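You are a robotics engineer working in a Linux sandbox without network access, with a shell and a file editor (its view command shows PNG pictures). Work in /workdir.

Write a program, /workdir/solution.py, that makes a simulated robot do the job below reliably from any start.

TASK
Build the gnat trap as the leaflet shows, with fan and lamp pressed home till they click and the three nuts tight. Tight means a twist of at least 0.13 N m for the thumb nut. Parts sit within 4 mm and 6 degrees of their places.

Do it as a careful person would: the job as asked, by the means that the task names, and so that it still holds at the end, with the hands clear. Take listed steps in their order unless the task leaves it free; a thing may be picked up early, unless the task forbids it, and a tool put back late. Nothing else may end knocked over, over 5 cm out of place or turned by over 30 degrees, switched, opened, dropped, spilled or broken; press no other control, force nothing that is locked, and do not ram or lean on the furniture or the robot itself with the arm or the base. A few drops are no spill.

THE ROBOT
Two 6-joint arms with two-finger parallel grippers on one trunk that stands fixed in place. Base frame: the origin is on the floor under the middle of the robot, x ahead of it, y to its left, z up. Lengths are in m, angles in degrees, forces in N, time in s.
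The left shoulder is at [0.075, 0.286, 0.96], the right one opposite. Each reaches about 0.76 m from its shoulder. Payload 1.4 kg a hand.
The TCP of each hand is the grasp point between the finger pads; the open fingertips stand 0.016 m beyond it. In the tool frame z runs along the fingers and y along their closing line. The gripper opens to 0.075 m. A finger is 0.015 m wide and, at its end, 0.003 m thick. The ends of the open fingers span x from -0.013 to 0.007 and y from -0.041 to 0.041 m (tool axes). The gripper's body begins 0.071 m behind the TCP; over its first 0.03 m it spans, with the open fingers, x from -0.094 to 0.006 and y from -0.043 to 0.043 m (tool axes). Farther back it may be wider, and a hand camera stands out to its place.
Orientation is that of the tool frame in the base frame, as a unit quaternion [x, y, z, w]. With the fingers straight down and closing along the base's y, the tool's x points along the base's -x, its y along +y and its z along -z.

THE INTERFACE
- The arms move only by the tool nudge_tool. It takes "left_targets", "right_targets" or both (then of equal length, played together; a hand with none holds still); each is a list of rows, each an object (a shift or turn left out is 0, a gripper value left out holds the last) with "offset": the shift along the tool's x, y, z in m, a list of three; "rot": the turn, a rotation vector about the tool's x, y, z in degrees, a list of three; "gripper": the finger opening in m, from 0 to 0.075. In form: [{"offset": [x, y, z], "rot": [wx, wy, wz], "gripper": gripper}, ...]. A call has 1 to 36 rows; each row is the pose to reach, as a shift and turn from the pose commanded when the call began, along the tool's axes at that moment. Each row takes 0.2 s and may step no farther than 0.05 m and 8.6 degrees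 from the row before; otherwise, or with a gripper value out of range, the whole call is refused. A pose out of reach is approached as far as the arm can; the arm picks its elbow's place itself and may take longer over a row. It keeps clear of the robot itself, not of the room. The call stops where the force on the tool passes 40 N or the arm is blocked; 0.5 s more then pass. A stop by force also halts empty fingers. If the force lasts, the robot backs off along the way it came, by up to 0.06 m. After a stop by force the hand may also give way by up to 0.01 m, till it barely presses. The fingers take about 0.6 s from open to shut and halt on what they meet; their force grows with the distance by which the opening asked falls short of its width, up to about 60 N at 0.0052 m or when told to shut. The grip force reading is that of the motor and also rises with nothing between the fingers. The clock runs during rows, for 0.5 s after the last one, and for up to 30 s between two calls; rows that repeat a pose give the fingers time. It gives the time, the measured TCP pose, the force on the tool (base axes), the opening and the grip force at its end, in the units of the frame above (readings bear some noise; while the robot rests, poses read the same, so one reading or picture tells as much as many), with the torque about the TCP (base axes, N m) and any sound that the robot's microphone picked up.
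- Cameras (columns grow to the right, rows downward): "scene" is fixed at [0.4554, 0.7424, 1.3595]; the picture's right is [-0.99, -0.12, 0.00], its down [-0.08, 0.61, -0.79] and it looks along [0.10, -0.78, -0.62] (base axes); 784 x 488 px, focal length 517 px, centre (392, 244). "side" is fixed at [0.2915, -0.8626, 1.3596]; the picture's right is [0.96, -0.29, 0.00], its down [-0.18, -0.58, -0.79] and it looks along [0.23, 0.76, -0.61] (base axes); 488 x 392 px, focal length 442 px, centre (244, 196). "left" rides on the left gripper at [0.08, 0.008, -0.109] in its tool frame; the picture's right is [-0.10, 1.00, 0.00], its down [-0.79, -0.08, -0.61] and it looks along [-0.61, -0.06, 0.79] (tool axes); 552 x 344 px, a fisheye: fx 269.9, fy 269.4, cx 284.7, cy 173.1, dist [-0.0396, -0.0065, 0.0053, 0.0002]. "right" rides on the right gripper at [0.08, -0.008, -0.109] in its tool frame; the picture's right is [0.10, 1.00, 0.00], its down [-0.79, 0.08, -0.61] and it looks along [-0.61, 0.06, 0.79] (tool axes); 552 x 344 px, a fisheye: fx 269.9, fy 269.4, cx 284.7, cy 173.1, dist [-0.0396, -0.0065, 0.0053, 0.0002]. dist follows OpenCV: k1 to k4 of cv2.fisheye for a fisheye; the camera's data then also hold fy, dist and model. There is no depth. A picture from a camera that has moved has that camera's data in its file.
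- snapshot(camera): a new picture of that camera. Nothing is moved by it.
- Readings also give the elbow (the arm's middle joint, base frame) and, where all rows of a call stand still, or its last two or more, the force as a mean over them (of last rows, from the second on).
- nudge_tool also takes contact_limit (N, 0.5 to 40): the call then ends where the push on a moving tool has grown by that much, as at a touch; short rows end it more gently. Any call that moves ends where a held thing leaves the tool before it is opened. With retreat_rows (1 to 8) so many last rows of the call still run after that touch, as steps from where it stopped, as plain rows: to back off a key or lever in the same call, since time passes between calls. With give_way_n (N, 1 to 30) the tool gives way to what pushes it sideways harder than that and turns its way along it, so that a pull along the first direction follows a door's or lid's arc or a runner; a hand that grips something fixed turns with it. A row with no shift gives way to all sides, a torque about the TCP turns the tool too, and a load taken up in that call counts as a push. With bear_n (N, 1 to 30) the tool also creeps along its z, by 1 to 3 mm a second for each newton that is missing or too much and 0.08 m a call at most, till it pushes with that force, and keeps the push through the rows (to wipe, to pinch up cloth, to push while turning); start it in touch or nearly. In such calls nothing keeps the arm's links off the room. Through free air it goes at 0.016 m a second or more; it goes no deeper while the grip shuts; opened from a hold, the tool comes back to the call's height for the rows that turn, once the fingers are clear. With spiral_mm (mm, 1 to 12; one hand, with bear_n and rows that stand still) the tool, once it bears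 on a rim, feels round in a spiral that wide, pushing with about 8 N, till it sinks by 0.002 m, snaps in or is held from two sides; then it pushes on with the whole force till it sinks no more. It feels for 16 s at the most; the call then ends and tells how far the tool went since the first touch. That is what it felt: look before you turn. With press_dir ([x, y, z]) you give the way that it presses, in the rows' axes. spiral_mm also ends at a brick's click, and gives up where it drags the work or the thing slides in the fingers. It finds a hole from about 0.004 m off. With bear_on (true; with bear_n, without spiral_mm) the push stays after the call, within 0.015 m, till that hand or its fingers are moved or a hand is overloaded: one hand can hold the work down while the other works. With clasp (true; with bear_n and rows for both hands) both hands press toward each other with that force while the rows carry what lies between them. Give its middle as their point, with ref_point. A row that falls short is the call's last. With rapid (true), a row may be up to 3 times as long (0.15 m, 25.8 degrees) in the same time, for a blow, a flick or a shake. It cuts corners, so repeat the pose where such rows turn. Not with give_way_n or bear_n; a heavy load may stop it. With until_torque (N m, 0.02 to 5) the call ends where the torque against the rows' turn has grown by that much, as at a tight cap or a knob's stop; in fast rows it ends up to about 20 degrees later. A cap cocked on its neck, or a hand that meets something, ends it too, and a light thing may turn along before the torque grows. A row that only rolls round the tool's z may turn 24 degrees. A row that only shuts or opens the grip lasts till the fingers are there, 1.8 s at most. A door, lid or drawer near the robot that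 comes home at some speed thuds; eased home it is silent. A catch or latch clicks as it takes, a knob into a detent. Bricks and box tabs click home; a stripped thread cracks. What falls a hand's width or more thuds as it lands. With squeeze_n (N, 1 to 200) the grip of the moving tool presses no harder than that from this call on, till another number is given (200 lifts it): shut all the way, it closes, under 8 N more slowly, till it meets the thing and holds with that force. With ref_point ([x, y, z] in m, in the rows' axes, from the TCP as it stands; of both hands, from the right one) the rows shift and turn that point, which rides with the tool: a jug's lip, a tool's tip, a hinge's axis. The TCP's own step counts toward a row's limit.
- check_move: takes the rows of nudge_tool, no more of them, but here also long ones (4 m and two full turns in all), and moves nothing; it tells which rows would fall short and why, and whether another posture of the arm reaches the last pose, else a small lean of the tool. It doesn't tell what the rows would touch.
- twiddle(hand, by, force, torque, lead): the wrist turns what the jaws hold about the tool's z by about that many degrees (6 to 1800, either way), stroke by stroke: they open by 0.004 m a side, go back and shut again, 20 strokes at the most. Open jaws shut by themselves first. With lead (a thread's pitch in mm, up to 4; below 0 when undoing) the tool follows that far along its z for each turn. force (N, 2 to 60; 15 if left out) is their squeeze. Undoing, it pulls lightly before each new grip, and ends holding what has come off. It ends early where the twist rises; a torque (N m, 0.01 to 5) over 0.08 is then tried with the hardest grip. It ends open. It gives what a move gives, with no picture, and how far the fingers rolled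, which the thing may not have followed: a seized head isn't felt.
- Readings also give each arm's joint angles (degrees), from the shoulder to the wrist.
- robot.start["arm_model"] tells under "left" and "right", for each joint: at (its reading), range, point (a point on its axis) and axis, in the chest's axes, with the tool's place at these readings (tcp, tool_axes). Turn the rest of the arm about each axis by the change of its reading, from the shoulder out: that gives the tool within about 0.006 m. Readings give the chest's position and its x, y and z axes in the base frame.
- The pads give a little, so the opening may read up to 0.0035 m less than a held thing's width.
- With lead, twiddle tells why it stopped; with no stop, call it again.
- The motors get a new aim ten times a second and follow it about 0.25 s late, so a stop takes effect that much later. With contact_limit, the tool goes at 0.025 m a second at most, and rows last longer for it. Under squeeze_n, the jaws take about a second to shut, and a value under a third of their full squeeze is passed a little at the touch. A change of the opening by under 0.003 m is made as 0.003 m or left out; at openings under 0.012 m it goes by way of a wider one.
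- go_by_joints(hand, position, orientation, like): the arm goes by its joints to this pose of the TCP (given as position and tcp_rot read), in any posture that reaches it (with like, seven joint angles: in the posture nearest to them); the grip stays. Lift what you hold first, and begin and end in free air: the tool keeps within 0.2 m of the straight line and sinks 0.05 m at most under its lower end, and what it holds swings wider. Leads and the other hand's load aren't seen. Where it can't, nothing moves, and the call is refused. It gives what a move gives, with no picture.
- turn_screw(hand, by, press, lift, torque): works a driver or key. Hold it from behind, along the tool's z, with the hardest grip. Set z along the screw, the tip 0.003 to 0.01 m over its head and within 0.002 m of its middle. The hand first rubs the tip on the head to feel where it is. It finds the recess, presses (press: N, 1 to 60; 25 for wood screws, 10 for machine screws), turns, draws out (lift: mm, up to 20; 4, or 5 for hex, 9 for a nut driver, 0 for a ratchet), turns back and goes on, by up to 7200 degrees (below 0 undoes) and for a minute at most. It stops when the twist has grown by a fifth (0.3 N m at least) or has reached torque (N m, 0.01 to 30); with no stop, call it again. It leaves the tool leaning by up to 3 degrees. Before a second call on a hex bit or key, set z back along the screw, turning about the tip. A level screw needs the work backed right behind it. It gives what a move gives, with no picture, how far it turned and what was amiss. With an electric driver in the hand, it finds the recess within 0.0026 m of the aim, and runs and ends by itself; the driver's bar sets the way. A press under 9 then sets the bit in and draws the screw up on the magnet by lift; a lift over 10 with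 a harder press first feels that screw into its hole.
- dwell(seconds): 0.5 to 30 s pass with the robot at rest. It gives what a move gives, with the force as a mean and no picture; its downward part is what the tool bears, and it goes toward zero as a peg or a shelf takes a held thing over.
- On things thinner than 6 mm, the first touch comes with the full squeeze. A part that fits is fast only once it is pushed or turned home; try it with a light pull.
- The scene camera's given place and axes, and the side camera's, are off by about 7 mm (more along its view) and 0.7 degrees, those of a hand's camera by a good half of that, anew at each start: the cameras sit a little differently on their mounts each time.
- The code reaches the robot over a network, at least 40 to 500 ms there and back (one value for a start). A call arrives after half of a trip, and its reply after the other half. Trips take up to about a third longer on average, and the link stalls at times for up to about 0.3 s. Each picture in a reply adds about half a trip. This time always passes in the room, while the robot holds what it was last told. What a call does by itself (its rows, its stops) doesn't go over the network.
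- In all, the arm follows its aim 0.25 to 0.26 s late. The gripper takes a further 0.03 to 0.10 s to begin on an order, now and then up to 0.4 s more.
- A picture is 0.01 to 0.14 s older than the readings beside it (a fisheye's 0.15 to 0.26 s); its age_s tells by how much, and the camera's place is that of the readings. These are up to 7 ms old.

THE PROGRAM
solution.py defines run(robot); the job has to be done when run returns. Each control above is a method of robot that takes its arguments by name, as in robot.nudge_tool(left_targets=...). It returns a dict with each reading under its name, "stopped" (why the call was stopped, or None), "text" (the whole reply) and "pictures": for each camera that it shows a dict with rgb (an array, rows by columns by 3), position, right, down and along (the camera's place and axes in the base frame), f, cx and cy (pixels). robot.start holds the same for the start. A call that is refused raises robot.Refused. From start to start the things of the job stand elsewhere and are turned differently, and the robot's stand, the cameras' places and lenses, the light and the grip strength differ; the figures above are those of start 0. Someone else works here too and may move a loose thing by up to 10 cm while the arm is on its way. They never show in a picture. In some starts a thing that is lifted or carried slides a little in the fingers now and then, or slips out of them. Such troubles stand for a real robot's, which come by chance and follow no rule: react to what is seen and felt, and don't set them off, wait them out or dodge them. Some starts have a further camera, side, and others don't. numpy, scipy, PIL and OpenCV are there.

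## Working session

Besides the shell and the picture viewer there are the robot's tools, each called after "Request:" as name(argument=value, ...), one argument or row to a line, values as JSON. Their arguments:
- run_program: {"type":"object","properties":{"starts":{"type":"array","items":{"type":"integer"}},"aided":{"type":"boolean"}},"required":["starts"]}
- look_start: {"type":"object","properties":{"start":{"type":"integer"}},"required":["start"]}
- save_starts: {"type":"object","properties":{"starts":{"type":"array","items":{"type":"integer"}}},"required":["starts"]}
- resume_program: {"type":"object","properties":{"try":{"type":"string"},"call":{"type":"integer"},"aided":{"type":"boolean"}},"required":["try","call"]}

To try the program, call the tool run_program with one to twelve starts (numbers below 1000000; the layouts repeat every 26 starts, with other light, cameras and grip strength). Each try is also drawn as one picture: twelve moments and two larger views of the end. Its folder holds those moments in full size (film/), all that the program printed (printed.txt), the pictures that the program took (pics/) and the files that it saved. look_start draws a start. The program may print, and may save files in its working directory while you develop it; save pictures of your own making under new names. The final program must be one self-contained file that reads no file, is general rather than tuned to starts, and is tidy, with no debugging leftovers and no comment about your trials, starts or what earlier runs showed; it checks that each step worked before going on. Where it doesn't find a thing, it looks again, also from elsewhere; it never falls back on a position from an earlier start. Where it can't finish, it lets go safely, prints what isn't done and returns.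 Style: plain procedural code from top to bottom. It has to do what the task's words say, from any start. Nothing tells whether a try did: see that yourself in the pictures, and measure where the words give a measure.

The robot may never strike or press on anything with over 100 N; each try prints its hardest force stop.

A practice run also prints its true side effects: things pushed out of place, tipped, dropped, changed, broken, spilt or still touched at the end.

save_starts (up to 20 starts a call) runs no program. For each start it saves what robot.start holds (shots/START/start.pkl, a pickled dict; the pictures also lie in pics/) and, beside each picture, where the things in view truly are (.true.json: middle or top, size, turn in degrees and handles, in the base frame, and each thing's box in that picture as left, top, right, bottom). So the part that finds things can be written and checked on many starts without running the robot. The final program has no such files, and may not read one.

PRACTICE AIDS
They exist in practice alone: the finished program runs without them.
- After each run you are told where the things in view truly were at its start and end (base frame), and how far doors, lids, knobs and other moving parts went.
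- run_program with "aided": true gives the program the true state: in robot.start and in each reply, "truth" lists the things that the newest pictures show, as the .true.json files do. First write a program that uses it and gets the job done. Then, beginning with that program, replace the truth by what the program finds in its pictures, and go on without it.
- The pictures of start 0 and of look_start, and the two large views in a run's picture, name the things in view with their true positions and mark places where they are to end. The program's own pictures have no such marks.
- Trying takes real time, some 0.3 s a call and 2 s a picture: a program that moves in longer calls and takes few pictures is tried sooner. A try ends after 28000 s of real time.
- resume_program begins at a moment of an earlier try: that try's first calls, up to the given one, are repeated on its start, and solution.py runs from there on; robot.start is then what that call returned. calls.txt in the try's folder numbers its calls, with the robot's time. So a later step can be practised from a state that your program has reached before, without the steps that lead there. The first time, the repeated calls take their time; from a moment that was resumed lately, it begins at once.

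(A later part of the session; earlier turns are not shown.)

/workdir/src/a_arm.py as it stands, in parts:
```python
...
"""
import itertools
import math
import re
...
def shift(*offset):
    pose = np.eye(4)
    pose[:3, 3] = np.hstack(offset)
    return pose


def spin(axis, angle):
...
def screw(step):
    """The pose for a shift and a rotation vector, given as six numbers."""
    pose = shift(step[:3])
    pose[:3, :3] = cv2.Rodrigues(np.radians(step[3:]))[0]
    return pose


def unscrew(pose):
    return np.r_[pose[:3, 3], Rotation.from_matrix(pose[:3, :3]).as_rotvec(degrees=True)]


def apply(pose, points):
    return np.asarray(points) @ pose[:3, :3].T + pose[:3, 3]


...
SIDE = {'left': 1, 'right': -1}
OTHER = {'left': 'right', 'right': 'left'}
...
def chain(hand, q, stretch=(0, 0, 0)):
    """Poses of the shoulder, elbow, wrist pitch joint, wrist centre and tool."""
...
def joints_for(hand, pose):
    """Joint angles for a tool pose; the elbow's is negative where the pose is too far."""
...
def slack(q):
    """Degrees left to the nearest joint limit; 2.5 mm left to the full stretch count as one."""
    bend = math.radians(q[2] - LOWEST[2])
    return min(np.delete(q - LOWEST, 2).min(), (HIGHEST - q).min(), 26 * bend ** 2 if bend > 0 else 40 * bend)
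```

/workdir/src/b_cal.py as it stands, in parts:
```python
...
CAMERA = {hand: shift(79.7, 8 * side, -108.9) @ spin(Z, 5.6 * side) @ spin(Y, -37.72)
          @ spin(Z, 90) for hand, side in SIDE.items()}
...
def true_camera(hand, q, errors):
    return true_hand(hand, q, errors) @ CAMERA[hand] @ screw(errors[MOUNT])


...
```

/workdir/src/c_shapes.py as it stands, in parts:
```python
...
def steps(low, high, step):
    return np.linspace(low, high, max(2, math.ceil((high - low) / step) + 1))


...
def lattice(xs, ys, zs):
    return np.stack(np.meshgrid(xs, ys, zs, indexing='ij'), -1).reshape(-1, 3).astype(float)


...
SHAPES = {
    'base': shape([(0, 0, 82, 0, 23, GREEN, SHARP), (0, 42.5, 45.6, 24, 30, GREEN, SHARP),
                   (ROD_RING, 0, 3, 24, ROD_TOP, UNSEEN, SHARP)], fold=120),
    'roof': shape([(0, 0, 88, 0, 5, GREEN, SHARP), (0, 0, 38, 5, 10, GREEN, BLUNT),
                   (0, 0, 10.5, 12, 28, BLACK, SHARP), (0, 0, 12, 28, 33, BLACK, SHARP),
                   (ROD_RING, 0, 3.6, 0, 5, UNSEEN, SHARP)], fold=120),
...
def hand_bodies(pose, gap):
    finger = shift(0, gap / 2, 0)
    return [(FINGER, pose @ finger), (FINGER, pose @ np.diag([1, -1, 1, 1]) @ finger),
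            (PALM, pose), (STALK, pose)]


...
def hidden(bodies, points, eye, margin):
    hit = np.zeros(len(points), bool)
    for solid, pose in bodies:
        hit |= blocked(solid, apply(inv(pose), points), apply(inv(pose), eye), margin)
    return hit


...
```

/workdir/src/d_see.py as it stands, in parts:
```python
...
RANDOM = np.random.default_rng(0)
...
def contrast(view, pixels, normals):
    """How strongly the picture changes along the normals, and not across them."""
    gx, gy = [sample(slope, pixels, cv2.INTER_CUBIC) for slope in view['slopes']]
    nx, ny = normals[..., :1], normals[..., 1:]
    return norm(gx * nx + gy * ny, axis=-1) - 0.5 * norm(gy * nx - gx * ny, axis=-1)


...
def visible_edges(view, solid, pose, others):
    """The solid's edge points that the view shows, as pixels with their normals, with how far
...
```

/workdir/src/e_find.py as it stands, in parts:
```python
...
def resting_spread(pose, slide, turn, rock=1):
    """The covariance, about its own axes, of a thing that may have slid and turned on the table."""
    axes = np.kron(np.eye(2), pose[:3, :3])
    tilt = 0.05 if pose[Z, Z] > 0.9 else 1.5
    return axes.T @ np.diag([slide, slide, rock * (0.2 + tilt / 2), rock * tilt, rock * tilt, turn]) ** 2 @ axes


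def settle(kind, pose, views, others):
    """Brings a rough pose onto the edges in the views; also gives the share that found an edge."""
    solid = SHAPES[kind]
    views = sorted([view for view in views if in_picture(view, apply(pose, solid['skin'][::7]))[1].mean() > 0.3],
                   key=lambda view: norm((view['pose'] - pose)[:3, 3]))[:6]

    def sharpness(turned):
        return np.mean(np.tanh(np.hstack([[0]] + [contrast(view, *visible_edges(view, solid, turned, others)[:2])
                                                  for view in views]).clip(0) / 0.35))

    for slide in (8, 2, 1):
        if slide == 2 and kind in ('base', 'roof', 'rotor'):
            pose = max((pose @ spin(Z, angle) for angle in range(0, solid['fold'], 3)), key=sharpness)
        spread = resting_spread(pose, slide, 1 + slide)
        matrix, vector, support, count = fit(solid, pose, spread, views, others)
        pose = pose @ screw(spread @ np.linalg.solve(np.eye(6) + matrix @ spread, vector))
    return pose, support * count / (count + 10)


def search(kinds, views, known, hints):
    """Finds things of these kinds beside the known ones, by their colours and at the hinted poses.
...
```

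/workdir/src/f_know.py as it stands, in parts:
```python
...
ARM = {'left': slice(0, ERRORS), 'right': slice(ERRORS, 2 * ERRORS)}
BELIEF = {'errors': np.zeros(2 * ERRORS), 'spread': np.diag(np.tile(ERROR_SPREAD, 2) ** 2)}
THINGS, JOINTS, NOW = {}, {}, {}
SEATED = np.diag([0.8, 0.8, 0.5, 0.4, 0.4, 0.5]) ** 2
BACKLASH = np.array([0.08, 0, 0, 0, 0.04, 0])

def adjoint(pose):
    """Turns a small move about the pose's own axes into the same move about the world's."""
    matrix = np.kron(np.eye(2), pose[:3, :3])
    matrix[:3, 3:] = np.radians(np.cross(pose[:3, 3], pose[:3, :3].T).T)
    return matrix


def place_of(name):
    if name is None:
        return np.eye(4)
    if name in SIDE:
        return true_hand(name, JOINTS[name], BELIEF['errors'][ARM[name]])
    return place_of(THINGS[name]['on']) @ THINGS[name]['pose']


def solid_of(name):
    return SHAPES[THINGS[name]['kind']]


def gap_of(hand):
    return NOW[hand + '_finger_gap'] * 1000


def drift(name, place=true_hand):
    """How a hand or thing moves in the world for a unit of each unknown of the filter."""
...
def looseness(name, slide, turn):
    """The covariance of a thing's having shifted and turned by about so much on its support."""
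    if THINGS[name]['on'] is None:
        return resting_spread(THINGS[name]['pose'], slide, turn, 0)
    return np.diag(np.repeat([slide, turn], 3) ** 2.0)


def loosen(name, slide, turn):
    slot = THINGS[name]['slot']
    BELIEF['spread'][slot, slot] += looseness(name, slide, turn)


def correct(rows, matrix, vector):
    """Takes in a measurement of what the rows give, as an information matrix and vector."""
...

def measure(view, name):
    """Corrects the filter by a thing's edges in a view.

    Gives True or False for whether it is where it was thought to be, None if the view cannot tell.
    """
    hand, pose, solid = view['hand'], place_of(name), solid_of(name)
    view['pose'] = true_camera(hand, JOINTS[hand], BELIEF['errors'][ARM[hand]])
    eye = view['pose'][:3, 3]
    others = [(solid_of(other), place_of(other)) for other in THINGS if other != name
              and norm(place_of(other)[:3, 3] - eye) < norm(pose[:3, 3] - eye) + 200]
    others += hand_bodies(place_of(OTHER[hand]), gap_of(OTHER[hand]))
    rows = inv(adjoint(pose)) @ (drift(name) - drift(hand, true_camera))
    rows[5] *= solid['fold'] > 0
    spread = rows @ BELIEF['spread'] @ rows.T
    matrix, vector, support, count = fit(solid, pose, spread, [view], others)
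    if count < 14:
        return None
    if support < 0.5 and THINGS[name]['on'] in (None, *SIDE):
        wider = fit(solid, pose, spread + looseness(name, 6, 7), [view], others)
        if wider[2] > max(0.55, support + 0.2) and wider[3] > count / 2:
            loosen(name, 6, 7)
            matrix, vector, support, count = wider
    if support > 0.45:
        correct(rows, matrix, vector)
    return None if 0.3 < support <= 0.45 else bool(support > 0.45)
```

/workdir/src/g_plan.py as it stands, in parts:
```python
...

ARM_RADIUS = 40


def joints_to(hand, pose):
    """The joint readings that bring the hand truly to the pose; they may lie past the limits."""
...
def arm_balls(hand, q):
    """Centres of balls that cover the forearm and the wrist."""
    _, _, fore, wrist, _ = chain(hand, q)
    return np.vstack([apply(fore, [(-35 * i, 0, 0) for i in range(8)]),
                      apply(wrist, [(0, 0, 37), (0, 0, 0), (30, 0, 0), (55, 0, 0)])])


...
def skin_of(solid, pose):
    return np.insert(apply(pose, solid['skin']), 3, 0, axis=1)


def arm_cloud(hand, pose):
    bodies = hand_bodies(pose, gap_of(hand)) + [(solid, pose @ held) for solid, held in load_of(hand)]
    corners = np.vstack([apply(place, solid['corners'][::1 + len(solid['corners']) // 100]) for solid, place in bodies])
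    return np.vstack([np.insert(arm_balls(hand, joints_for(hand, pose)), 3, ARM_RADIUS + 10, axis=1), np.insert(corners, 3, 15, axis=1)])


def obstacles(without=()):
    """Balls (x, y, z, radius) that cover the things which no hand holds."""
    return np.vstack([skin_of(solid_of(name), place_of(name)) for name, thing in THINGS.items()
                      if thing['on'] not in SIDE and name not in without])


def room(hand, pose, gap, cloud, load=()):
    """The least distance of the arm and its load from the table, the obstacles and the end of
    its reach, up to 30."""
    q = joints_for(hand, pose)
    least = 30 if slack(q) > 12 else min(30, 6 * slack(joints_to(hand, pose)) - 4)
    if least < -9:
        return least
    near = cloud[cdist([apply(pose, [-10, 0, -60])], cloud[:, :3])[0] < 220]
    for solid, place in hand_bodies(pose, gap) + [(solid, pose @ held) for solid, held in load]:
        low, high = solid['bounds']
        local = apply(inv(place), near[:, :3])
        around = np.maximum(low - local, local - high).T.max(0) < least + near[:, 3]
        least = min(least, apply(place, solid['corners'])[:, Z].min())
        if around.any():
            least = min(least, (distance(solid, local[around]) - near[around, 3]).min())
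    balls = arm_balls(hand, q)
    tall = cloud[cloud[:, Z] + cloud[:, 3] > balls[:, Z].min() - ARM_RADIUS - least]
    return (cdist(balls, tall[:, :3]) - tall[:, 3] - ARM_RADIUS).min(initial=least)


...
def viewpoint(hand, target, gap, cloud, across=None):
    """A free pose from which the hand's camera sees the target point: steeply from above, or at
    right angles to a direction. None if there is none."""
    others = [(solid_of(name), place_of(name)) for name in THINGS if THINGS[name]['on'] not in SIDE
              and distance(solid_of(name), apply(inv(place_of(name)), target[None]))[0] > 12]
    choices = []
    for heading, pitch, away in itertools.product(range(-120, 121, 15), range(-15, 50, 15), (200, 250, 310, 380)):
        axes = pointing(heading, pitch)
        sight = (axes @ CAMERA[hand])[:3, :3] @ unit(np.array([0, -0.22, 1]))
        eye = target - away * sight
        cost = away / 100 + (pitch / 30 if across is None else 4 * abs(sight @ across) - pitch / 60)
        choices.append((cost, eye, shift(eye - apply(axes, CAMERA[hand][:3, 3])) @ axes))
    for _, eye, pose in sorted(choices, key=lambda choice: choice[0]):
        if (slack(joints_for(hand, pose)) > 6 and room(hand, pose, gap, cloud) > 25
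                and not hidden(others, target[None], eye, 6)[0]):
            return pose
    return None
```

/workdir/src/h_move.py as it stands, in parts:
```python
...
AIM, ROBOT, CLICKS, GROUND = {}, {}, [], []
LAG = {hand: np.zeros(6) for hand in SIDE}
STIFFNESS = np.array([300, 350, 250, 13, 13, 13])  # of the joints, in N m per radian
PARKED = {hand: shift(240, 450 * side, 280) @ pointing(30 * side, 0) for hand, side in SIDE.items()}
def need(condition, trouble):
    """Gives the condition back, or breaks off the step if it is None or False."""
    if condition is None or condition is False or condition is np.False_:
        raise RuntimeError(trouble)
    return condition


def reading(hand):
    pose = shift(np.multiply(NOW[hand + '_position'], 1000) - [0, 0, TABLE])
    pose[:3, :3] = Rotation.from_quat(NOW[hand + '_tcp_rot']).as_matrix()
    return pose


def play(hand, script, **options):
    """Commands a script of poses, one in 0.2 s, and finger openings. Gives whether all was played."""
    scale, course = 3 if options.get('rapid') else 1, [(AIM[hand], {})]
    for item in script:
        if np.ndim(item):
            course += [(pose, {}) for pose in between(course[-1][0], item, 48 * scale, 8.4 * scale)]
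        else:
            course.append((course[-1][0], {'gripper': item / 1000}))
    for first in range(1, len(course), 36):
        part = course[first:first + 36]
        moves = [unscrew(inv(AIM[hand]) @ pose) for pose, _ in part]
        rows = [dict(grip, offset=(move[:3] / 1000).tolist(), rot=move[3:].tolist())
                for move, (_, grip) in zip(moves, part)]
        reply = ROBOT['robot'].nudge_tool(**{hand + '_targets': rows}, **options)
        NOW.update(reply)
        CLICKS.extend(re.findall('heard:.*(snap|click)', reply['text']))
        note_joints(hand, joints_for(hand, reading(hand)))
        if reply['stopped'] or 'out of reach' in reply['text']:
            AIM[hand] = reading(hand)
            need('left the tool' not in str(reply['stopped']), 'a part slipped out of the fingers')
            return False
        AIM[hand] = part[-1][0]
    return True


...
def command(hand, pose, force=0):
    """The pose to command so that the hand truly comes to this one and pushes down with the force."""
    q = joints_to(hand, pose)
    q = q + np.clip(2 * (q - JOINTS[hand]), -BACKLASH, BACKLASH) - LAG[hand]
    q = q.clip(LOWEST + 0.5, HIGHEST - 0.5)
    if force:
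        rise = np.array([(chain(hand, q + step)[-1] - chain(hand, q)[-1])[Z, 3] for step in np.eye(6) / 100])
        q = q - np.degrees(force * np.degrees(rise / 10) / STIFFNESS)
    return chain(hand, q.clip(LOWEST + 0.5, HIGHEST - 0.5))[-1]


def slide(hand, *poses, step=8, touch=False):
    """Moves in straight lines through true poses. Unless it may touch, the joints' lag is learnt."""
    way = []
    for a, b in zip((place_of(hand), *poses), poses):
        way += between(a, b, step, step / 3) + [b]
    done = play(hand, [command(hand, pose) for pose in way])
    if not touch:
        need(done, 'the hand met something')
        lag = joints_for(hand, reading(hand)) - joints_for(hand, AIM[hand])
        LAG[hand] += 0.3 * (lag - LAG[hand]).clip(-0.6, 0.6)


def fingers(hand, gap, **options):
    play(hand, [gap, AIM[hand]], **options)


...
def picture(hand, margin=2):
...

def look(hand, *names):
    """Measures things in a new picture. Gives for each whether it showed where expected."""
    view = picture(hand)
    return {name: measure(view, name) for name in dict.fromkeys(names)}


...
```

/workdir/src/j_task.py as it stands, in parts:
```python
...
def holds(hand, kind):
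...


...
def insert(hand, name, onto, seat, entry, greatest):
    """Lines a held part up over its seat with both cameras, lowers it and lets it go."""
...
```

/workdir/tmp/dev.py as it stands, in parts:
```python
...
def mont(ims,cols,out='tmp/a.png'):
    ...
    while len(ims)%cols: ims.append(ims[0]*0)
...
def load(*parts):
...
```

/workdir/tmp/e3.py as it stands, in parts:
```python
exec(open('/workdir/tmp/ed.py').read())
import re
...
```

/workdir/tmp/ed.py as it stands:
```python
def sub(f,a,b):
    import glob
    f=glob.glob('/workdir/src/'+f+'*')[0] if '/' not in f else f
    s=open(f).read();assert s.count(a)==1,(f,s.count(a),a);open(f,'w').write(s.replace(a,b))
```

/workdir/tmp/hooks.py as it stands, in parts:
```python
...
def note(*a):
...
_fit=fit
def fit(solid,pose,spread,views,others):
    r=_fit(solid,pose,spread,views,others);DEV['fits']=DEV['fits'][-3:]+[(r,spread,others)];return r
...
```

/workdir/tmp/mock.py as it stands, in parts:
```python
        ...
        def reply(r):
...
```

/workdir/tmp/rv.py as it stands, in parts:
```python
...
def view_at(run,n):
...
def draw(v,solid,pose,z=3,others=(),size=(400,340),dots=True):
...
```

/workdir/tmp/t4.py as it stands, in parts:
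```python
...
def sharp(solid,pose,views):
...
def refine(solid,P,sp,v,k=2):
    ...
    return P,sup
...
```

View /workdir/tmp/a.png

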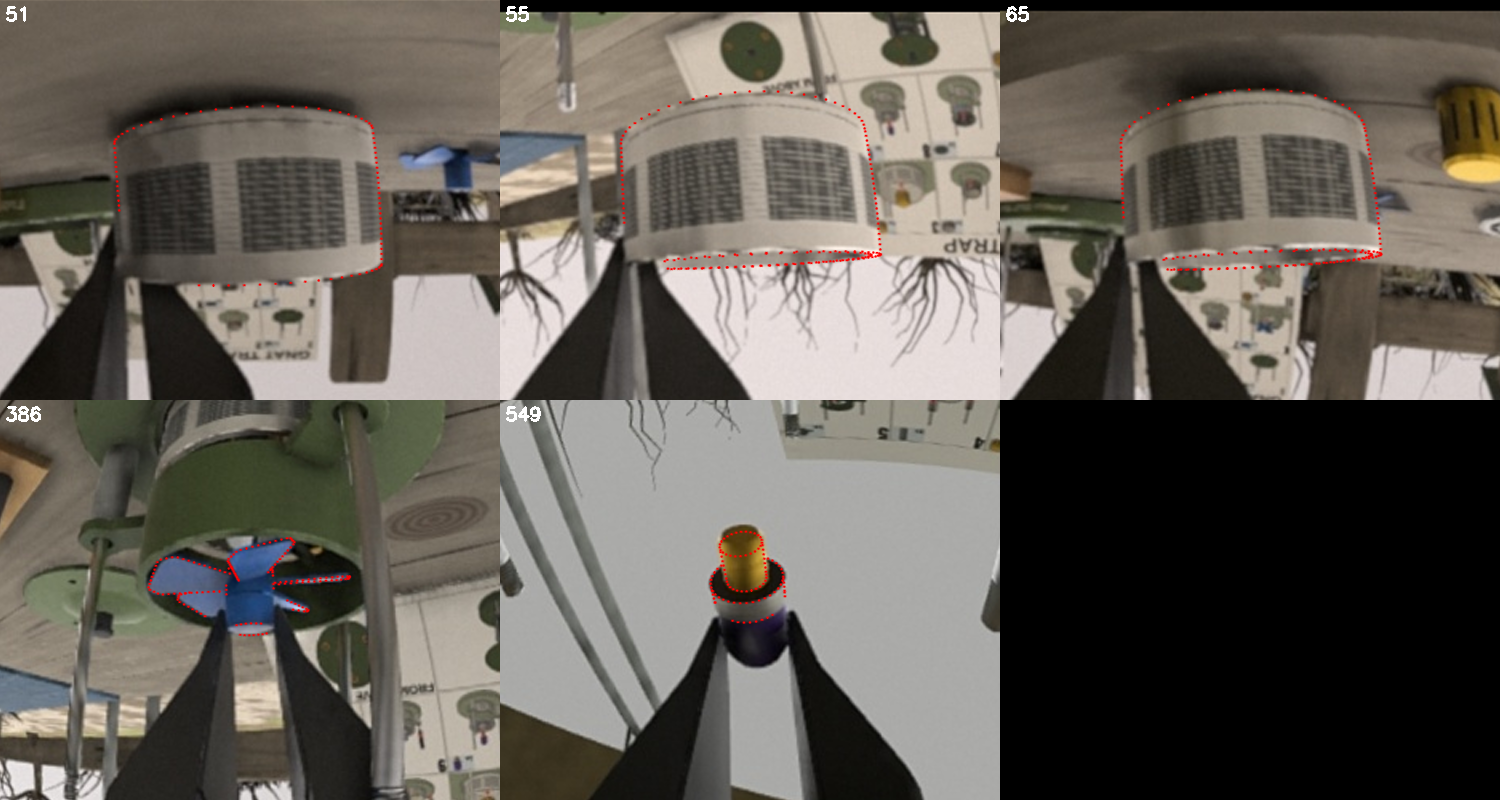

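```bash
cd /workdir; cat > tmp/x.py <<'E'
exec(open('/workdir/tmp/rv.py').read());load('f_know')
ims=[]
for n in (51,55,65):
    v=view_at('023_start26',n);ims.append(draw(v,SHAPES['cup'],v['things']['cup'],3.2,size=(640,480),dots=False))
v=view_at('023_start26',58);ims.append(cv2.resize(v['rgb'][...,::-1],(640,399)))
mont(ims,2)
E
python3 tmp/x.py
```

```text
(no output)
```

View /workdir/tmp/a.png

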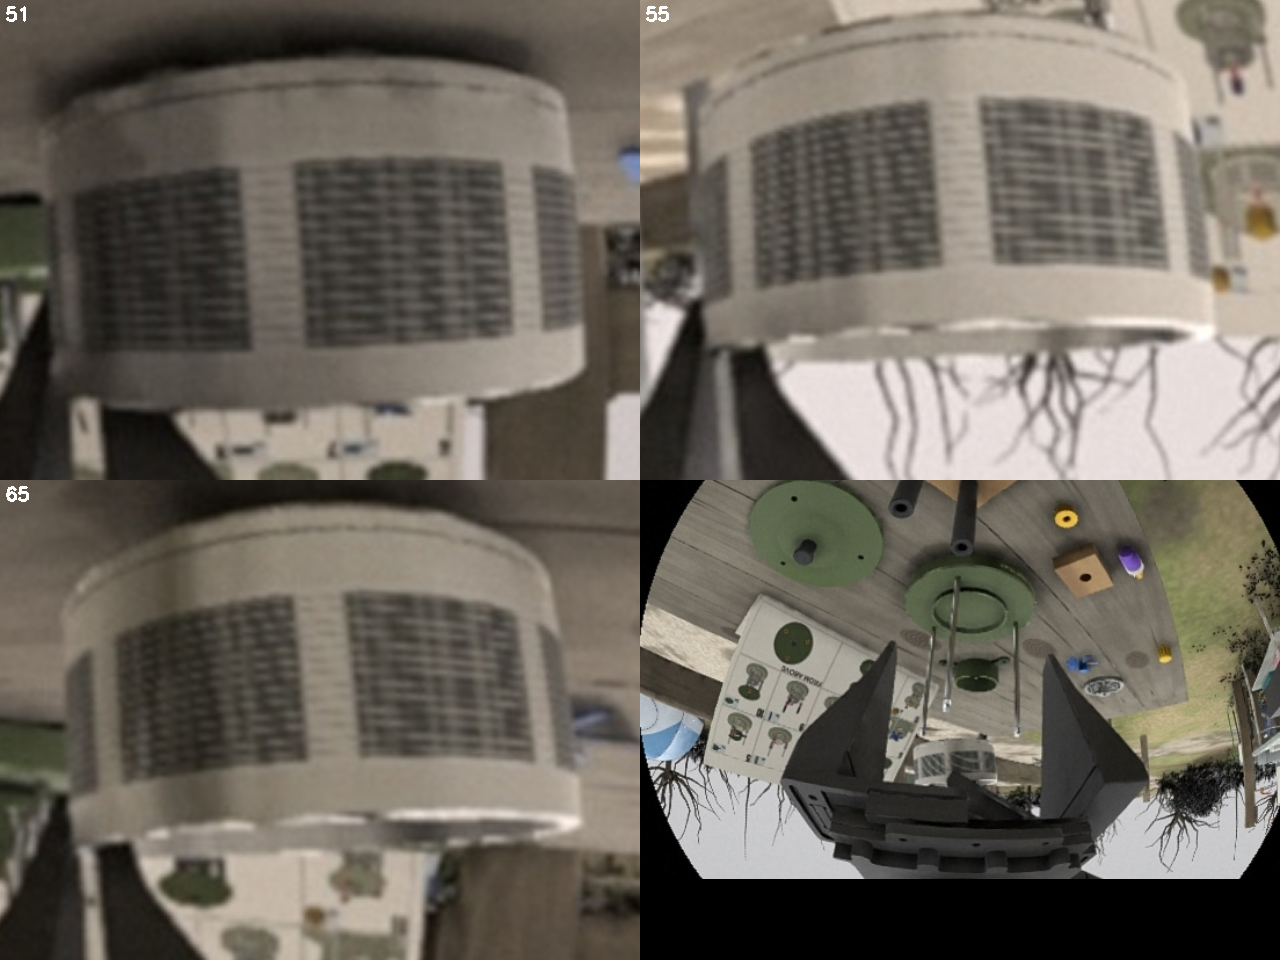

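```bash
cd /workdir; cat > tmp/x.py <<'E'
exec(open('/workdir/tmp/t4.py').read().split('ims=[]')[0])
ims=[]
run,name='023_start26','cup';v=view_at(run,51);solid=SHAPES[name];H0=inv(v['tool'])@v['things'][name]
H0=inv(v['tool'])@refine(solid,v['tool']@H0,np.diag([1,1,1,2,2,5.])**2,v)[0];print(unscrew(H0),apply(H0,[0,0,40]))
for n in (55,65):
    v=view_at(run,n);R=[]
    for i in range(250):
        T=shift(0,0,10)@screw(RANDOM.normal(size=6)*[5,1,5,3,6,3]+[0,0,4,0,-8,0])@shift(0,0,-10);P,sup=refine(solid,v['tool']@T@H0,np.diag([2,2,2,3,3,3.])**2,v)
        R.append((sharp(solid,P,[v]),sup,unscrew(shift(0,0,-10)@inv(v['tool'])@P@inv(H0)@shift(0,0,10)),P))
    R.sort(key=lambda r:-r[0])
    for r in R[:6]: print('   %.2f %.2f'%r[:2],r[2].round(1))
    ims.append(draw(v,solid,R[0][3],3,size=(640,480)))
mont(ims,2)
E
python3 tmp/x.py
```

```text
[  31.12   39.75   18.6   -21.84 -118.07   12.79] [-3.65 39.7  -1.18]
   0.82 0.76 [-1.3  2.8 16.4  2.9 -3.7  4.2]
   0.82 0.75 [ 2.8 -2.3 10.6 -1.8 -3.8  1.5]
   0.82 0.73 [ 0.9 -1.4 13.3 -6.5 -3.9 -1.4]
   0.81 0.77 [ 3.5 -2.6  9.4  0.8 -3.7  2.9]
   0.81 0.77 [ 2.7 -2.3 10.7 -1.  -3.8  1.8]
   0.81 0.76 [ 3.  -2.5  9.8  0.1 -3.9  2.3]
   0.83 0.69 [ 2.3 -0.6  4.1  0.7 -8.5  2.5]
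   0.83 0.72 [ 0.1  0.1  6.8 -3.7 -8.5 -0.5]
   0.82 0.70 [ 2.5 -0.7  3.8  0.7 -8.5  2.5]
   0.82 0.60 [ 1.1 -0.9  5.3  0.1 -5.4  2.6]
   0.82 0.70 [ 0.3 -0.   6.6 -3.7 -8.5 -0.4]
   0.82 0.63 [ 1.6 -1.1  4.4  0.2 -5.5  2.7]
```

View /workdir/tmp/a.png

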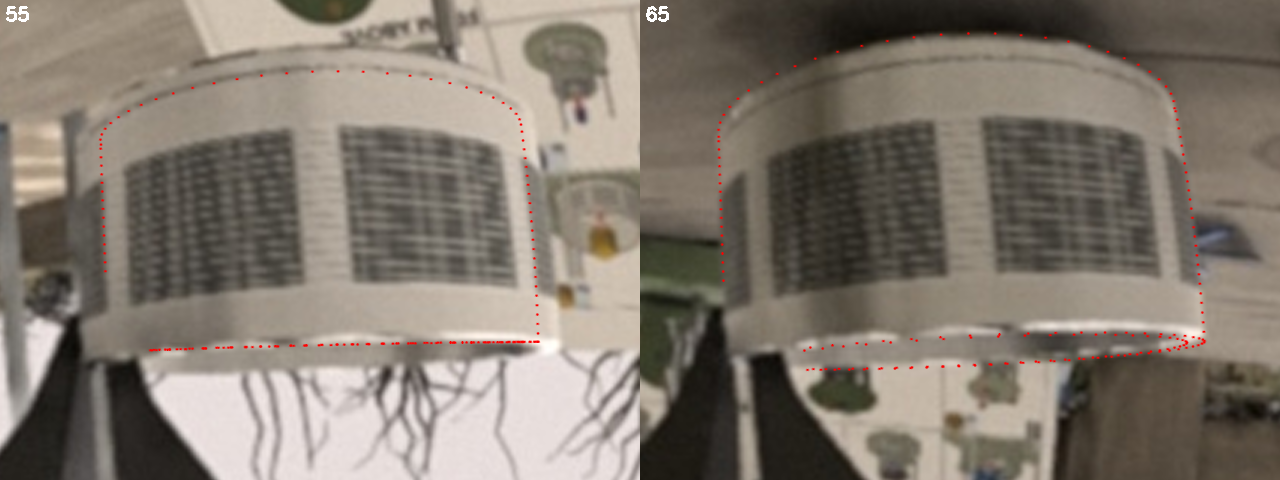

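```bash
cd /workdir; for f in runs/023_start*/log.txt; do awk '/== step/{k=$5 $6} /  \. /{match($0,/F \[[^]]*\]/);F=substr($0,RSTART,RLENGTH)} / down /{ $2="";print k,$0,F}' $f; done | sed -E 's/ +/ /g; s/\[ /[/g' | awk '{gsub(/[][]/,"");printf "%s h%s dz %s xy %s %s Fz %s | ",$1,$3,$6,$4,$5,$NF; if(NR%3==0)print ""}' | sed 's/\.0 / /g; s/the//g'
```

```text
cup h0 dz 0.2 xy 1.1 -0.7 Fz 2.2 | lure h0 dz 3.2 xy 0.5 -0. Fz 7.4 | lure h0 dz 0.6 xy -0.7 -0. Fz 1.4 | 
ashort h142 dz 6.1 xy 3.3 -0.9 Fz 5.2 | ashort h142 dz 6.8 xy 3.2 -0.4 Fz 4.5 | ashort h142 dz 2.8 xy -0.9 0.1 Fz 0.3 | 
ashort h132 dz 2.5 xy -0.3 -0.4 Fz 1.4 | ashort h109 dz 2.7 xy -0.4 0.2 Fz 1.6 | ashort h84 dz 3.4 xy -0.4 0.1 Fz -0.3 | 
ashort h54 dz 2.5 xy -0.6 0. Fz 0.5 | ashort h11.25 dz 2.2 xy -0.5 -0.1 Fz 0.6 | ashort h142 dz 5.8 xy 2. -1.2 Fz 4.4 | 
ashort h142 dz 1.3 xy -0.1 -0. Fz 1.5 | ashort h132 dz 1.4 xy -0.1 0. Fz 1.1 | ashort h109 dz -1.1 xy 0.1 0.1 Fz 0.7 | 
ashort h84 dz 0.5 xy 0.2 0.4 Fz 0.8 | ashort h54 dz 0.2 xy 0.3 0.8 Fz 1.6 | ashort h0 dz -0.2 xy 0.9 0.9 Fz 3. | 
ashort h142 dz 0.8 xy -0.4 0.3 Fz 0. | ashort h132 dz 0.9 xy -0. 0.2 Fz 0.7 | ashort h109 dz 1. xy 0. 0.9 Fz 1. | 
ashort h84 dz 1.2 xy -0.4 0.9 Fz 0. | ashort h54 dz 0.1 xy -0. 0.7 Fz 0.1 | ashort h0 dz 0.8 xy 1.7 0.5 Fz 5.8 | 
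cup h0 dz 0.4 xy 0.7 0.9 Fz 4.4 | lure h0 dz -0.7 xy 0.3 0.6 Fz 3.9 | ashort h142 dz -0.4 xy -0.2 0.1 Fz -0.6 | 
ashort h132 dz 0.1 xy -0.2 0.4 Fz 1. | ashort h109 dz 0.9 xy 0.2 0.2 Fz 1. | ashort h84 dz 2.1 xy 0.4 -0.3 Fz 1.8 | 
ashort h54 dz 1.9 xy 0.8 -0.2 Fz 0.8 | ashort h3.75 dz 0.3 xy 0.6 0.8 Fz -0.4 | ashort h142 dz 3. xy 0.4 -0.3 Fz 0.8 | 
ashort h132 dz 0.1 xy 0.2 0.2 Fz 0.2 | ashort h109 dz 5.6 xy -0.1 0.7 Fz 2. | ashort h142 dz 0.5 xy -0.3 0.5 Fz 0.6 | 
ashort h132 dz 1.9 xy -0. 0.4 Fz 0.1 | ashort h109 dz 2.5 xy -0.3 0.8 Fz 1.6 | ashort h84 dz 2.2 xy -0.6 -0.7 Fz 1.2 | 
ashort h54 dz 2.8 xy -0.5 0.3 Fz 1.3 | ashort h15 dz 1. xy -0.3 0.7 Fz 0.9 | ashort h142 dz 0.5 xy -0.8 0.4 Fz -1.4 | 
ashort h132 dz 0.8 xy -0.6 1. Fz 0.6 | ashort h109 dz 0.2 xy -0.3 1. Fz -0.5 | ashort h84 dz 1.5 xy -0.7 0.5 Fz 0.3 | 
ashort h54 dz 2.3 xy -0.7 0.8 Fz 0.1 | ashort h0 dz -0.7 xy -0.5 0.7 Fz 2.8 | duct h98 dz 0. xy 0. 0.6 Fz -0.6 | 
duct h88 dz -0.4 xy -0.1 0.2 Fz -0.5 | duct h65 dz 1.3 xy -0.3 0.1 Fz -0.6 | duct h40 dz 1.4 xy 0.1 -0.2 Fz 0.3 | 
duct h16 dz 1.5 xy 0. -0.2 Fz 0.2 | fan h0 dz -0.4 xy 0.4 1.7 Fz 2.2 | grid h0 dz -1.1 xy 0.9 -0.7 Fz 6.7 | 
lamp h0 dz 11.1 xy 4.7 -1.5 Fz 4.6 | lamp h0 dz 10.4 xy 2.2 -1.2 Fz 4.8 | lamp h0 dz 12. xy 3.4 -1.3 Fz 1.6 | 
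lamp h0 dz 11.2 xy 1.9 0. Fz 4.1 | lamp h0 dz 11.2 xy -1.1 -1.5 Fz 4. | lamp h0 dz 10.8 xy 1.2 -1.1 Fz 4. | 
lamp h0 dz 9.9 xy -0.5 0. Fz 3.2 | lamp h0 dz 11.6 xy 0.4 -1.5 Fz 4.1 | lamp h0 dz -0.9 xy 0.6 0.3 Fz 3.3 | 
along h92 dz -1.9 xy 0.4 0. Fz 0.5 | along h82 dz -3.2 xy 0.1 -0.3 Fz -0.1 | along h59 dz -2.4 xy -0.2 -0. Fz 0.3 | 
along h34 dz -1.4 xy -0.3 -0.3 Fz 0.7 | along h0 dz -1. xy 0.1 -0.4 Fz 5.1 | along h92 dz 1.2 xy 1.7 -0.6 Fz -1.3 | 
along h82 dz -0.2 xy 0.5 -0.7 Fz -0.3 | along h59 dz -0.8 xy 0. 0.4 Fz 0.8 | along h34 dz 0.6 xy -0.3 -1.2 Fz 1.3 | 
along h0 dz -0.1 xy 0.1 -0.3 Fz 4.3 | along h92 dz -1.4 xy -0.1 -0. Fz 0.5 | along h82 dz -0.9 xy -0.7 0.9 Fz 0.6 | 
along h59 dz 0.6 xy -0.9 0.2 Fz 1.3 | along h34 dz 1.6 xy -1.1 0. Fz 1.4 | along h0 dz 0.9 xy -1.2 0. Fz 6.4 | 
roof h0 dz 1.3 xy 0.9 1. Fz 5.7 | cup h0 dz 1.1 xy 0.4 0.8 Fz 6.1 | lure h0 dz 0. xy 0.9 0.3 Fz 5. | 
ashort h142 dz 1.8 xy 0.3 -0.6 Fz 1.1 | ashort h132 dz 2. xy 0.6 -0.5 Fz 0.5 | ashort h109 dz 1.9 xy 1. -0.5 Fz 0.5 | 
ashort h84 dz 2. xy 1. -0.3 Fz -0.2 | ashort h54 dz 2.3 xy 1.1 0. Fz 2.1 | ashort h7.5 dz 2. xy 1.5 -0.6 Fz 1. | 
ashort h142 dz -0.3 xy 0.3 -0.2 Fz 1.8 | ashort h132 dz -1. xy -0.2 -0.4 Fz -0.2 | ashort h109 dz 0.4 xy -0.2 -0. Fz 1.8 | 
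ashort h84 dz 0.1 xy -0. -0.4 Fz 1. | ashort h54 dz -0.6 xy -0.1 -0.7 Fz 1.7 | ashort h0 dz 0.1 xy 1.4 -0.5 Fz 4.5 | 
ashort h142 dz 2. xy -1.7 -0.1 Fz 0. | ashort h132 dz 0.3 xy -1.8 -0. Fz 0.3 | ashort h109 dz 3.3 xy -2. -0.4 Fz 0.3 | 
ashort h84 dz 2.9 xy -2. -0.6 Fz 0.6 | ashort h54 dz 2.8 xy -1.7 -1. Fz 0.1 | ashort h0 dz 1.6 xy -2.8 -0.2 Fz 4.4 | 
duct h98 dz -0.3 xy 1. 0.4 Fz 1.1 | duct h88 dz -1. xy 0.9 0.1 Fz 0.3 | duct h65 dz 0.7 xy 1.1 -0.4 Fz 0. | 
duct h40 dz -0.8 xy 1.1 -0.5 Fz 0.2 | duct h10 dz -0.5 xy 0.5 0.1 Fz 0.3 | duct h0 dz 1.2 xy -0.8 -0.6 Fz 2.3 | 
fan h0 dz 5.3 xy 2.4 -1.4 Fz 6.1 | fan h0 dz 6.5 xy 3.6 -1.3 Fz 6. | fan h0 dz 12.4 xy 4.1 -0.2 Fz 21.1 | 
fan h0 dz 14.6 xy 7.3 -0.6 Fz 23.8 | fan h0 dz 14. xy 8.2 -0.1 Fz 25.4 | fan h0 dz 7.4 xy 0.5 4.1 Fz 21.7 | 
fan h0 dz 9. xy -0.7 1.2 Fz 24. | fan h0 dz 4.4 xy 4.9 -7.1 Fz 6.9 | fan h0 dz 6.2 xy -4.5 1.2 Fz 9.6 | 
fan h0 dz 6.8 xy -4.7 3. Fz 17.9 | fan h0 dz 4.1 xy 1.7 -1.1 Fz 7.4 | fan h0 dz 5.6 xy 3.4 -1.3 Fz 7. | 
fan h0 dz 7.1 xy 3.5 -2.8 Fz 9.8 | fan h0 dz 8.1 xy 3.7 -3.4 Fz 11.4 | fan h0 dz 11.7 xy 5.8 -5. Fz 15.5 | 
fan h0 dz 7.6 xy 3.8 -3.1 Fz 12.8 | 
```

```bash
cd /workdir; python3 - <<'E'
import re,glob,numpy as np
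for f in sorted(glob.glob('runs/02[123]*/log.txt')):
    R=[];z0={}
    for l in open(f):
        m=re.search(r' \. (\w) (\d+) t\d+ z([-\d.]+) F \[([^]]*)\]',l)
        if m:
            z=float(m[3]);F=np.array(m[4].split(),float)
            if z>230: R.append((z-z0.get(m[1],z),*F))
            z0[m[1]]=z
    R=np.array(R)
    if len(R)>5: print(f[5:16],len(R),'Fz mean %.1f sd %.1f max %.1f'%(R[:,3].mean(),R[:,3].std(),R[:,3].max()),'Fx sd %.1f'%R[:,1].std())
E
```

```text
022_start12 22 Fz mean -0.1 sd 0.9 max 1.5 Fx sd 1.7
022_start13 22 Fz mean 0.2 sd 1.0 max 1.9 Fx sd 1.8
022_start14 22 Fz mean -0.0 sd 0.7 max 1.5 Fx sd 1.9
022_start15 22 Fz mean 0.0 sd 0.7 max 1.4 Fx sd 1.5
022_start16 22 Fz mean -0.3 sd 0.7 max 1.0 Fx sd 2.0
022_start17 22 Fz mean 0.2 sd 0.7 max 1.3 Fx sd 1.7
022_start18 22 Fz mean -0.4 sd 0.8 max 1.5 Fx sd 1.3
022_start19 22 Fz mean 0.2 sd 0.8 max 1.8 Fx sd 1.5
022_start20 22 Fz mean -0.3 sd 0.7 max 1.1 Fx sd 1.5
022_start21 22 Fz mean -0.1 sd 1.0 max 2.0 Fx sd 2.0
022_start22 22 Fz mean -0.1 sd 1.1 max 2.1 Fx sd 2.2
022_start23 22 Fz mean 0.0 sd 0.9 max 1.4 Fx sd 1.3
023_start26 31 Fz mean -0.3 sd 0.9 max 1.5 Fx sd 2.0
023_start28 63 Fz mean 0.0 sd 0.8 max 1.7 Fx sd 1.6
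023_start29 288 Fz mean -0.1 sd 1.0 max 2.5 Fx sd 2.1
023_start30 199 Fz mean 0.0 sd 0.8 max 1.8 Fx sd 1.5
```

```bash
cd /workdir; rm -rf old1; cp -r src old1; cat > tmp/e.py <<'E'
exec(open('/workdir/tmp/ed.py').read())
sub('a_','import itertools\n','import copy\nimport itertools\n')
# sharpness shared
sub('d_','''def fit(solid,''','''def sharpness(solid, pose, views, others):
    """How well, from 0 to 1, the solid's edges fall on edges in the views."""
    found = [contrast(view, *visible_edges(view, solid, pose, others)[:2]) for view in views]
    return np.tanh(np.hstack([0, *found]).clip(0) / 0.35).mean()


def fit(solid,''')
sub('e_','''
    def sharpness(turned):
        return np.mean(np.tanh(np.hstack([[0]] + [contrast(view, *visible_edges(view, solid, turned, others)[:2])
                                                  for view in views]).clip(0) / 0.35))

''','')
sub('e_','''range(0, solid['fold'], 3)), key=sharpness)''','''range(0, solid['fold'], 3)),
                       key=lambda turned: sharpness(solid, turned, views, others))''')
# filter
sub('f_','''BACKLASH =''','''PADS = shift(0, 0, 10)
BACKLASH =''')
sub('f_','''    """The covariance of a thing's having shifted and turned by about so much on its support."""
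    if THINGS[name]['on'] is None:
        return resting_spread(THINGS[name]['pose'], slide, turn, 0)
    return np.diag(np.repeat([slide, turn], 3) ** 2.0)
''','''    """The covariance of a thing's having slid and turned by about so much on the table or between the pads."""
    if THINGS[name]['on'] is None:
        return resting_spread(THINGS[name]['pose'], slide, turn, 0)
    root = adjoint(inv(THINGS[name]['pose']) @ PADS) * [slide, slide / 4, slide, turn / 4, turn, turn / 4]
    return root @ root.T
''')
s=open('src/f_know.py').read();s=s[:s.index('def measure(')]+'''def in_front(view, name):
    """Places a view's camera as it is now known; gives the bodies that may hide a thing from it."""
    hand = view['hand']
    view['pose'] = true_camera(hand, JOINTS[hand], BELIEF['errors'][ARM[hand]])
    away = {other: norm((place_of(other) - view['pose'])[:3, 3]) for other in THINGS}
    return ([(solid_of(other), place_of(other)) for other in THINGS if other != name and away[other] < away[name] + 200]
            + hand_bodies(place_of(OTHER[hand]), gap_of(OTHER[hand])))


def measure(view, name):
    """Corrects the filter by a thing's edges in a view.

    Gives True or False for whether it is where it was thought to be, None if the view cannot tell.
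    """
    pose, solid, others = place_of(name), solid_of(name), in_front(view, name)
    rows = inv(adjoint(pose)) @ (drift(name) - drift(view['hand'], true_camera))
    rows[5] *= solid['fold'] > 0
    spread = rows @ BELIEF['spread'] @ rows.T
    matrix, vector, support, count = fit(solid, pose, spread, [view], others)
    if count < 14:
        return None
    if support < 0.5 and THINGS[name]['on'] is None:
        wider = fit(solid, pose, spread + looseness(name, 6, 7), [view], others)
        if wider[2] > max(0.55, support + 0.2) and wider[3] > count / 2:
            loosen(name, 6, 7)
            matrix, vector, support, count = wider
    if support > 0.45:
        correct(rows, matrix, vector)
    return None if 0.3 < support <= 0.45 else bool(support > 0.45)


def measure_held(views, name):
    """Measures a held thing. It may have slid in the fingers, so the best of several turns is kept."""
    def recall(state):
        for table, saved in zip((BELIEF, THINGS), copy.deepcopy(state)):
            table.update(saved)

    before, outcomes = copy.deepcopy((BELIEF, THINGS)), []
    for slid, angle in [(False, 0)] + [(True, angle) for angle in (0, -4, 4, -8, 8, -8, 8, -12, 12, -18, 18, -25, 25)]:
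        recall(before)
        THINGS[name]['pose'] = PADS @ spin(Y, angle) @ inv(PADS) @ THINGS[name]['pose']
        loosen(name, *(3, 3) if slid else (0.4, 0.5))
        for view in sorted(views, key=lambda view: view['hand'] != THINGS[name]['on']):
            measure(view, name)
        scores = [sharpness(solid_of(name), place_of(name), [view], in_front(view, name)) for view in views]
        moved = norm(unscrew(inv(PADS) @ THINGS[name]['pose'] @ inv(before[1][name]['pose']) @ PADS))
        outcomes.append((np.mean(scores) - 0.02 * slid - 0.003 * moved, copy.deepcopy((BELIEF, THINGS))))
        outcomes[-1] += (slid, angle, scores)  # dev
    recall(max(outcomes, key=lambda outcome: outcome[0])[1])
    held_note(views, name, before, outcomes)  # dev
'''
open('src/f_know.py','w').write(s)
# planning
sub('g_','''ARM_RADIUS = 40
''','''ARM_RADIUS = 40
# Balls (x, y, z, radius) that cover the front of the plate on which the arms stand.
PLATE = np.insert(lattice((55, 95, 135), steps(-405, 405, 27), (70, 128)), 3, 34, axis=1)
''')
sub('g_','''    """Centres of balls that cover the forearm and the wrist."""
    _, _, fore, wrist, _ = chain(hand, q)
    return np.vstack([apply(fore, [(-35 * i, 0, 0) for i in range(8)]),
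                      apply(wrist, [(0, 0, 37), (0, 0, 0), (30, 0, 0), (55, 0, 0)])])
''','''    """Centres of balls that cover the upper arm, and of those that cover the forearm and the wrist."""
    _, elbow, fore, wrist, _ = chain(hand, q)
    return (apply(elbow, [(0, 0, -35 * i) for i in range(10)]),
            np.vstack([apply(fore, [(-35 * i, 0, 0) for i in range(8)]),
                       apply(wrist, [(0, 0, 37), (0, 0, 0), (30, 0, 0), (55, 0, 0)])]))
''')
sub('g_','''    return np.vstack([np.insert(arm_balls(hand, joints_for(hand, pose)), 3, ARM_RADIUS + 10, axis=1), np.insert(corners, 3, 15, axis=1)])
''','''    balls = np.vstack(arm_balls(hand, joints_for(hand, pose)))
    return np.vstack([np.insert(balls, 3, ARM_RADIUS + 10, axis=1), np.insert(corners, 3, 15, axis=1)])
''')
sub('g_','''    """Balls (x, y, z, radius) that cover the things which no hand holds."""
    return np.vstack([skin_of(solid_of(name), place_of(name)) for name, thing in THINGS.items()
                      if thing['on'] not in SIDE and name not in without])''','''    """Balls that cover the plate and the things which no hand holds."""
    return np.vstack([PLATE] + [skin_of(solid_of(name), place_of(name)) for name, thing in THINGS.items()
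                                if thing['on'] not in SIDE and name not in without])''')
sub('g_','''    near = cloud[cdist([apply(pose, [-10, 0, -60])], cloud[:, :3])[0] < 220]
''','''    upper, balls = arm_balls(hand, q)
    near = np.vstack([cloud[cdist([apply(pose, [-10, 0, -60])], cloud[:, :3])[0] < 220],
                      np.insert(upper, 3, ARM_RADIUS + 5, axis=1)])
''')
sub('g_','''    balls = arm_balls(hand, q)
    tall''','''    tall''')
sub('g_','''        choices.append((cost, eye, shift(eye - apply(axes, CAMERA[hand][:3, 3])) @ axes))
    for _, eye, pose in sorted(choices, key=lambda choice: choice[0]):
        if (slack(joints_for(hand, pose)) > 6 and room(hand, pose, gap, cloud) > 25
                and not hidden(others, target[None], eye, 6)[0]):
''','''        pose = shift(eye - apply(axes, CAMERA[hand][:3, 3])) @ axes
        q = joints_for(hand, pose)
        if slack(q) > 6 and pose[Z, 3] > 110:
            choices.append((cost + (abs(q[4] - 90) + abs(q[5])) / 300, eye, pose))
    for _, eye, pose in sorted(choices, key=lambda choice: choice[0]):
        if room(hand, pose, gap, cloud) > 25 and not hidden(others, target[None], eye, 6)[0]:
''')
# moving
sub('h_','''LAG = {hand: np.zeros(6) for hand in SIDE}
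''','')
sub('h_','''def play(hand, script, **options):
    """Commands a script of poses, one in 0.2 s, and finger openings. Gives whether all was played."""
''','''def play(hand, script, touch=False, **options):
    """Commands a script of poses, one in 0.2 s, and finger openings. Gives whether all was played.

    AIM is where the hand comes to rest under its last command; unless the hand may touch
    something, it is corrected by the reading.
    """
''')
sub('h_',"{'gripper': item / 1000}","{'gripper': min(item, 75) / 1000}")
sub('h_','''        if reply['stopped'] or 'out of reach' in reply['text']:
''','''        lag = unscrew(inv(part[-1][0]) @ reading(hand)) * (not touch)
        if reply['stopped'] or norm(lag) > 20:
''')
sub('h_','''        AIM[hand] = part[-1][0]
''','''        AIM[hand] = part[-1][0] @ screw(lag if norm(lag) > 5 else 0.25 * lag)
        note('lag', lag) if norm(lag) > 4 else 0
''')
sub('h_',''' - LAG[hand]
    q = q.clip''','''
    q = q.clip''')
sub('h_','''    """Moves in straight lines through true poses. Unless it may touch, the joints' lag is learnt."""
''','''    """Moves in straight lines through true poses."""
''')
sub('h_','''    done = play(hand, [command(hand, pose) for pose in way])
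    if not touch:
        need(done, 'the hand met something')
        lag = joints_for(hand, reading(hand)) - joints_for(hand, AIM[hand])
        LAG[hand] += 0.3 * (lag - LAG[hand]).clip(-0.6, 0.6)
''','''    need(play(hand, [command(hand, pose) for pose in way], touch) or touch, 'the hand met something')
''')
sub('h_',"play(hand, [gap, AIM[hand]], **options)","play(hand, [gap, AIM[hand]], touch=True, **options)")
sub('h_','''def look(hand, *names):
    """Measures things in a new picture. Gives for each whether it showed where expected."""
    view = picture(hand)
    return {name: measure(view, name) for name in dict.fromkeys(names)}
''','''def look(eyes, *names):
    """Measures things in new pictures from these hands. Gives for each that is not held whether
    it showed where it was thought to be, or None if the pictures cannot tell."""
    views, shown = [picture(eye) for eye in eyes], {}
    for name in dict.fromkeys(names):
        if THINGS[name]['on'] in SIDE:
            measure_held(views, name)
        else:
            verdicts = {measure(view, name) for view in views} - {None}
            shown[name] = max(verdicts, default=None)
    return shown
''')
E
python3 tmp/e.py; grep -n "def chain" -A10 src/a_arm.py | head -3; python3 - <<'E'
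exec(open('/workdir/tmp/dev.py').read());load('a_arm')
P=chain('left',np.array([0,30,100,40,90,0.]));print([p[:3,3] for p in P]);print(apply(P[1],[0,0,-264]))
E
```

```text
85:def chain(hand, q, stretch=(0, 0, 0)):
86-    """Poses of the shoulder, elbow, wrist pitch joint, wrist centre and tool."""
87-    side = SIDE[hand]
[array([ 80., 300., 240.]), array([212.  , 300.  , 468.63]), array([438.25, 300.  , 357.11]), array([451.1 , 300.  , 284.23]), array([436.64, 300.  , 112.82])]
[ 80. 300. 240.]
```

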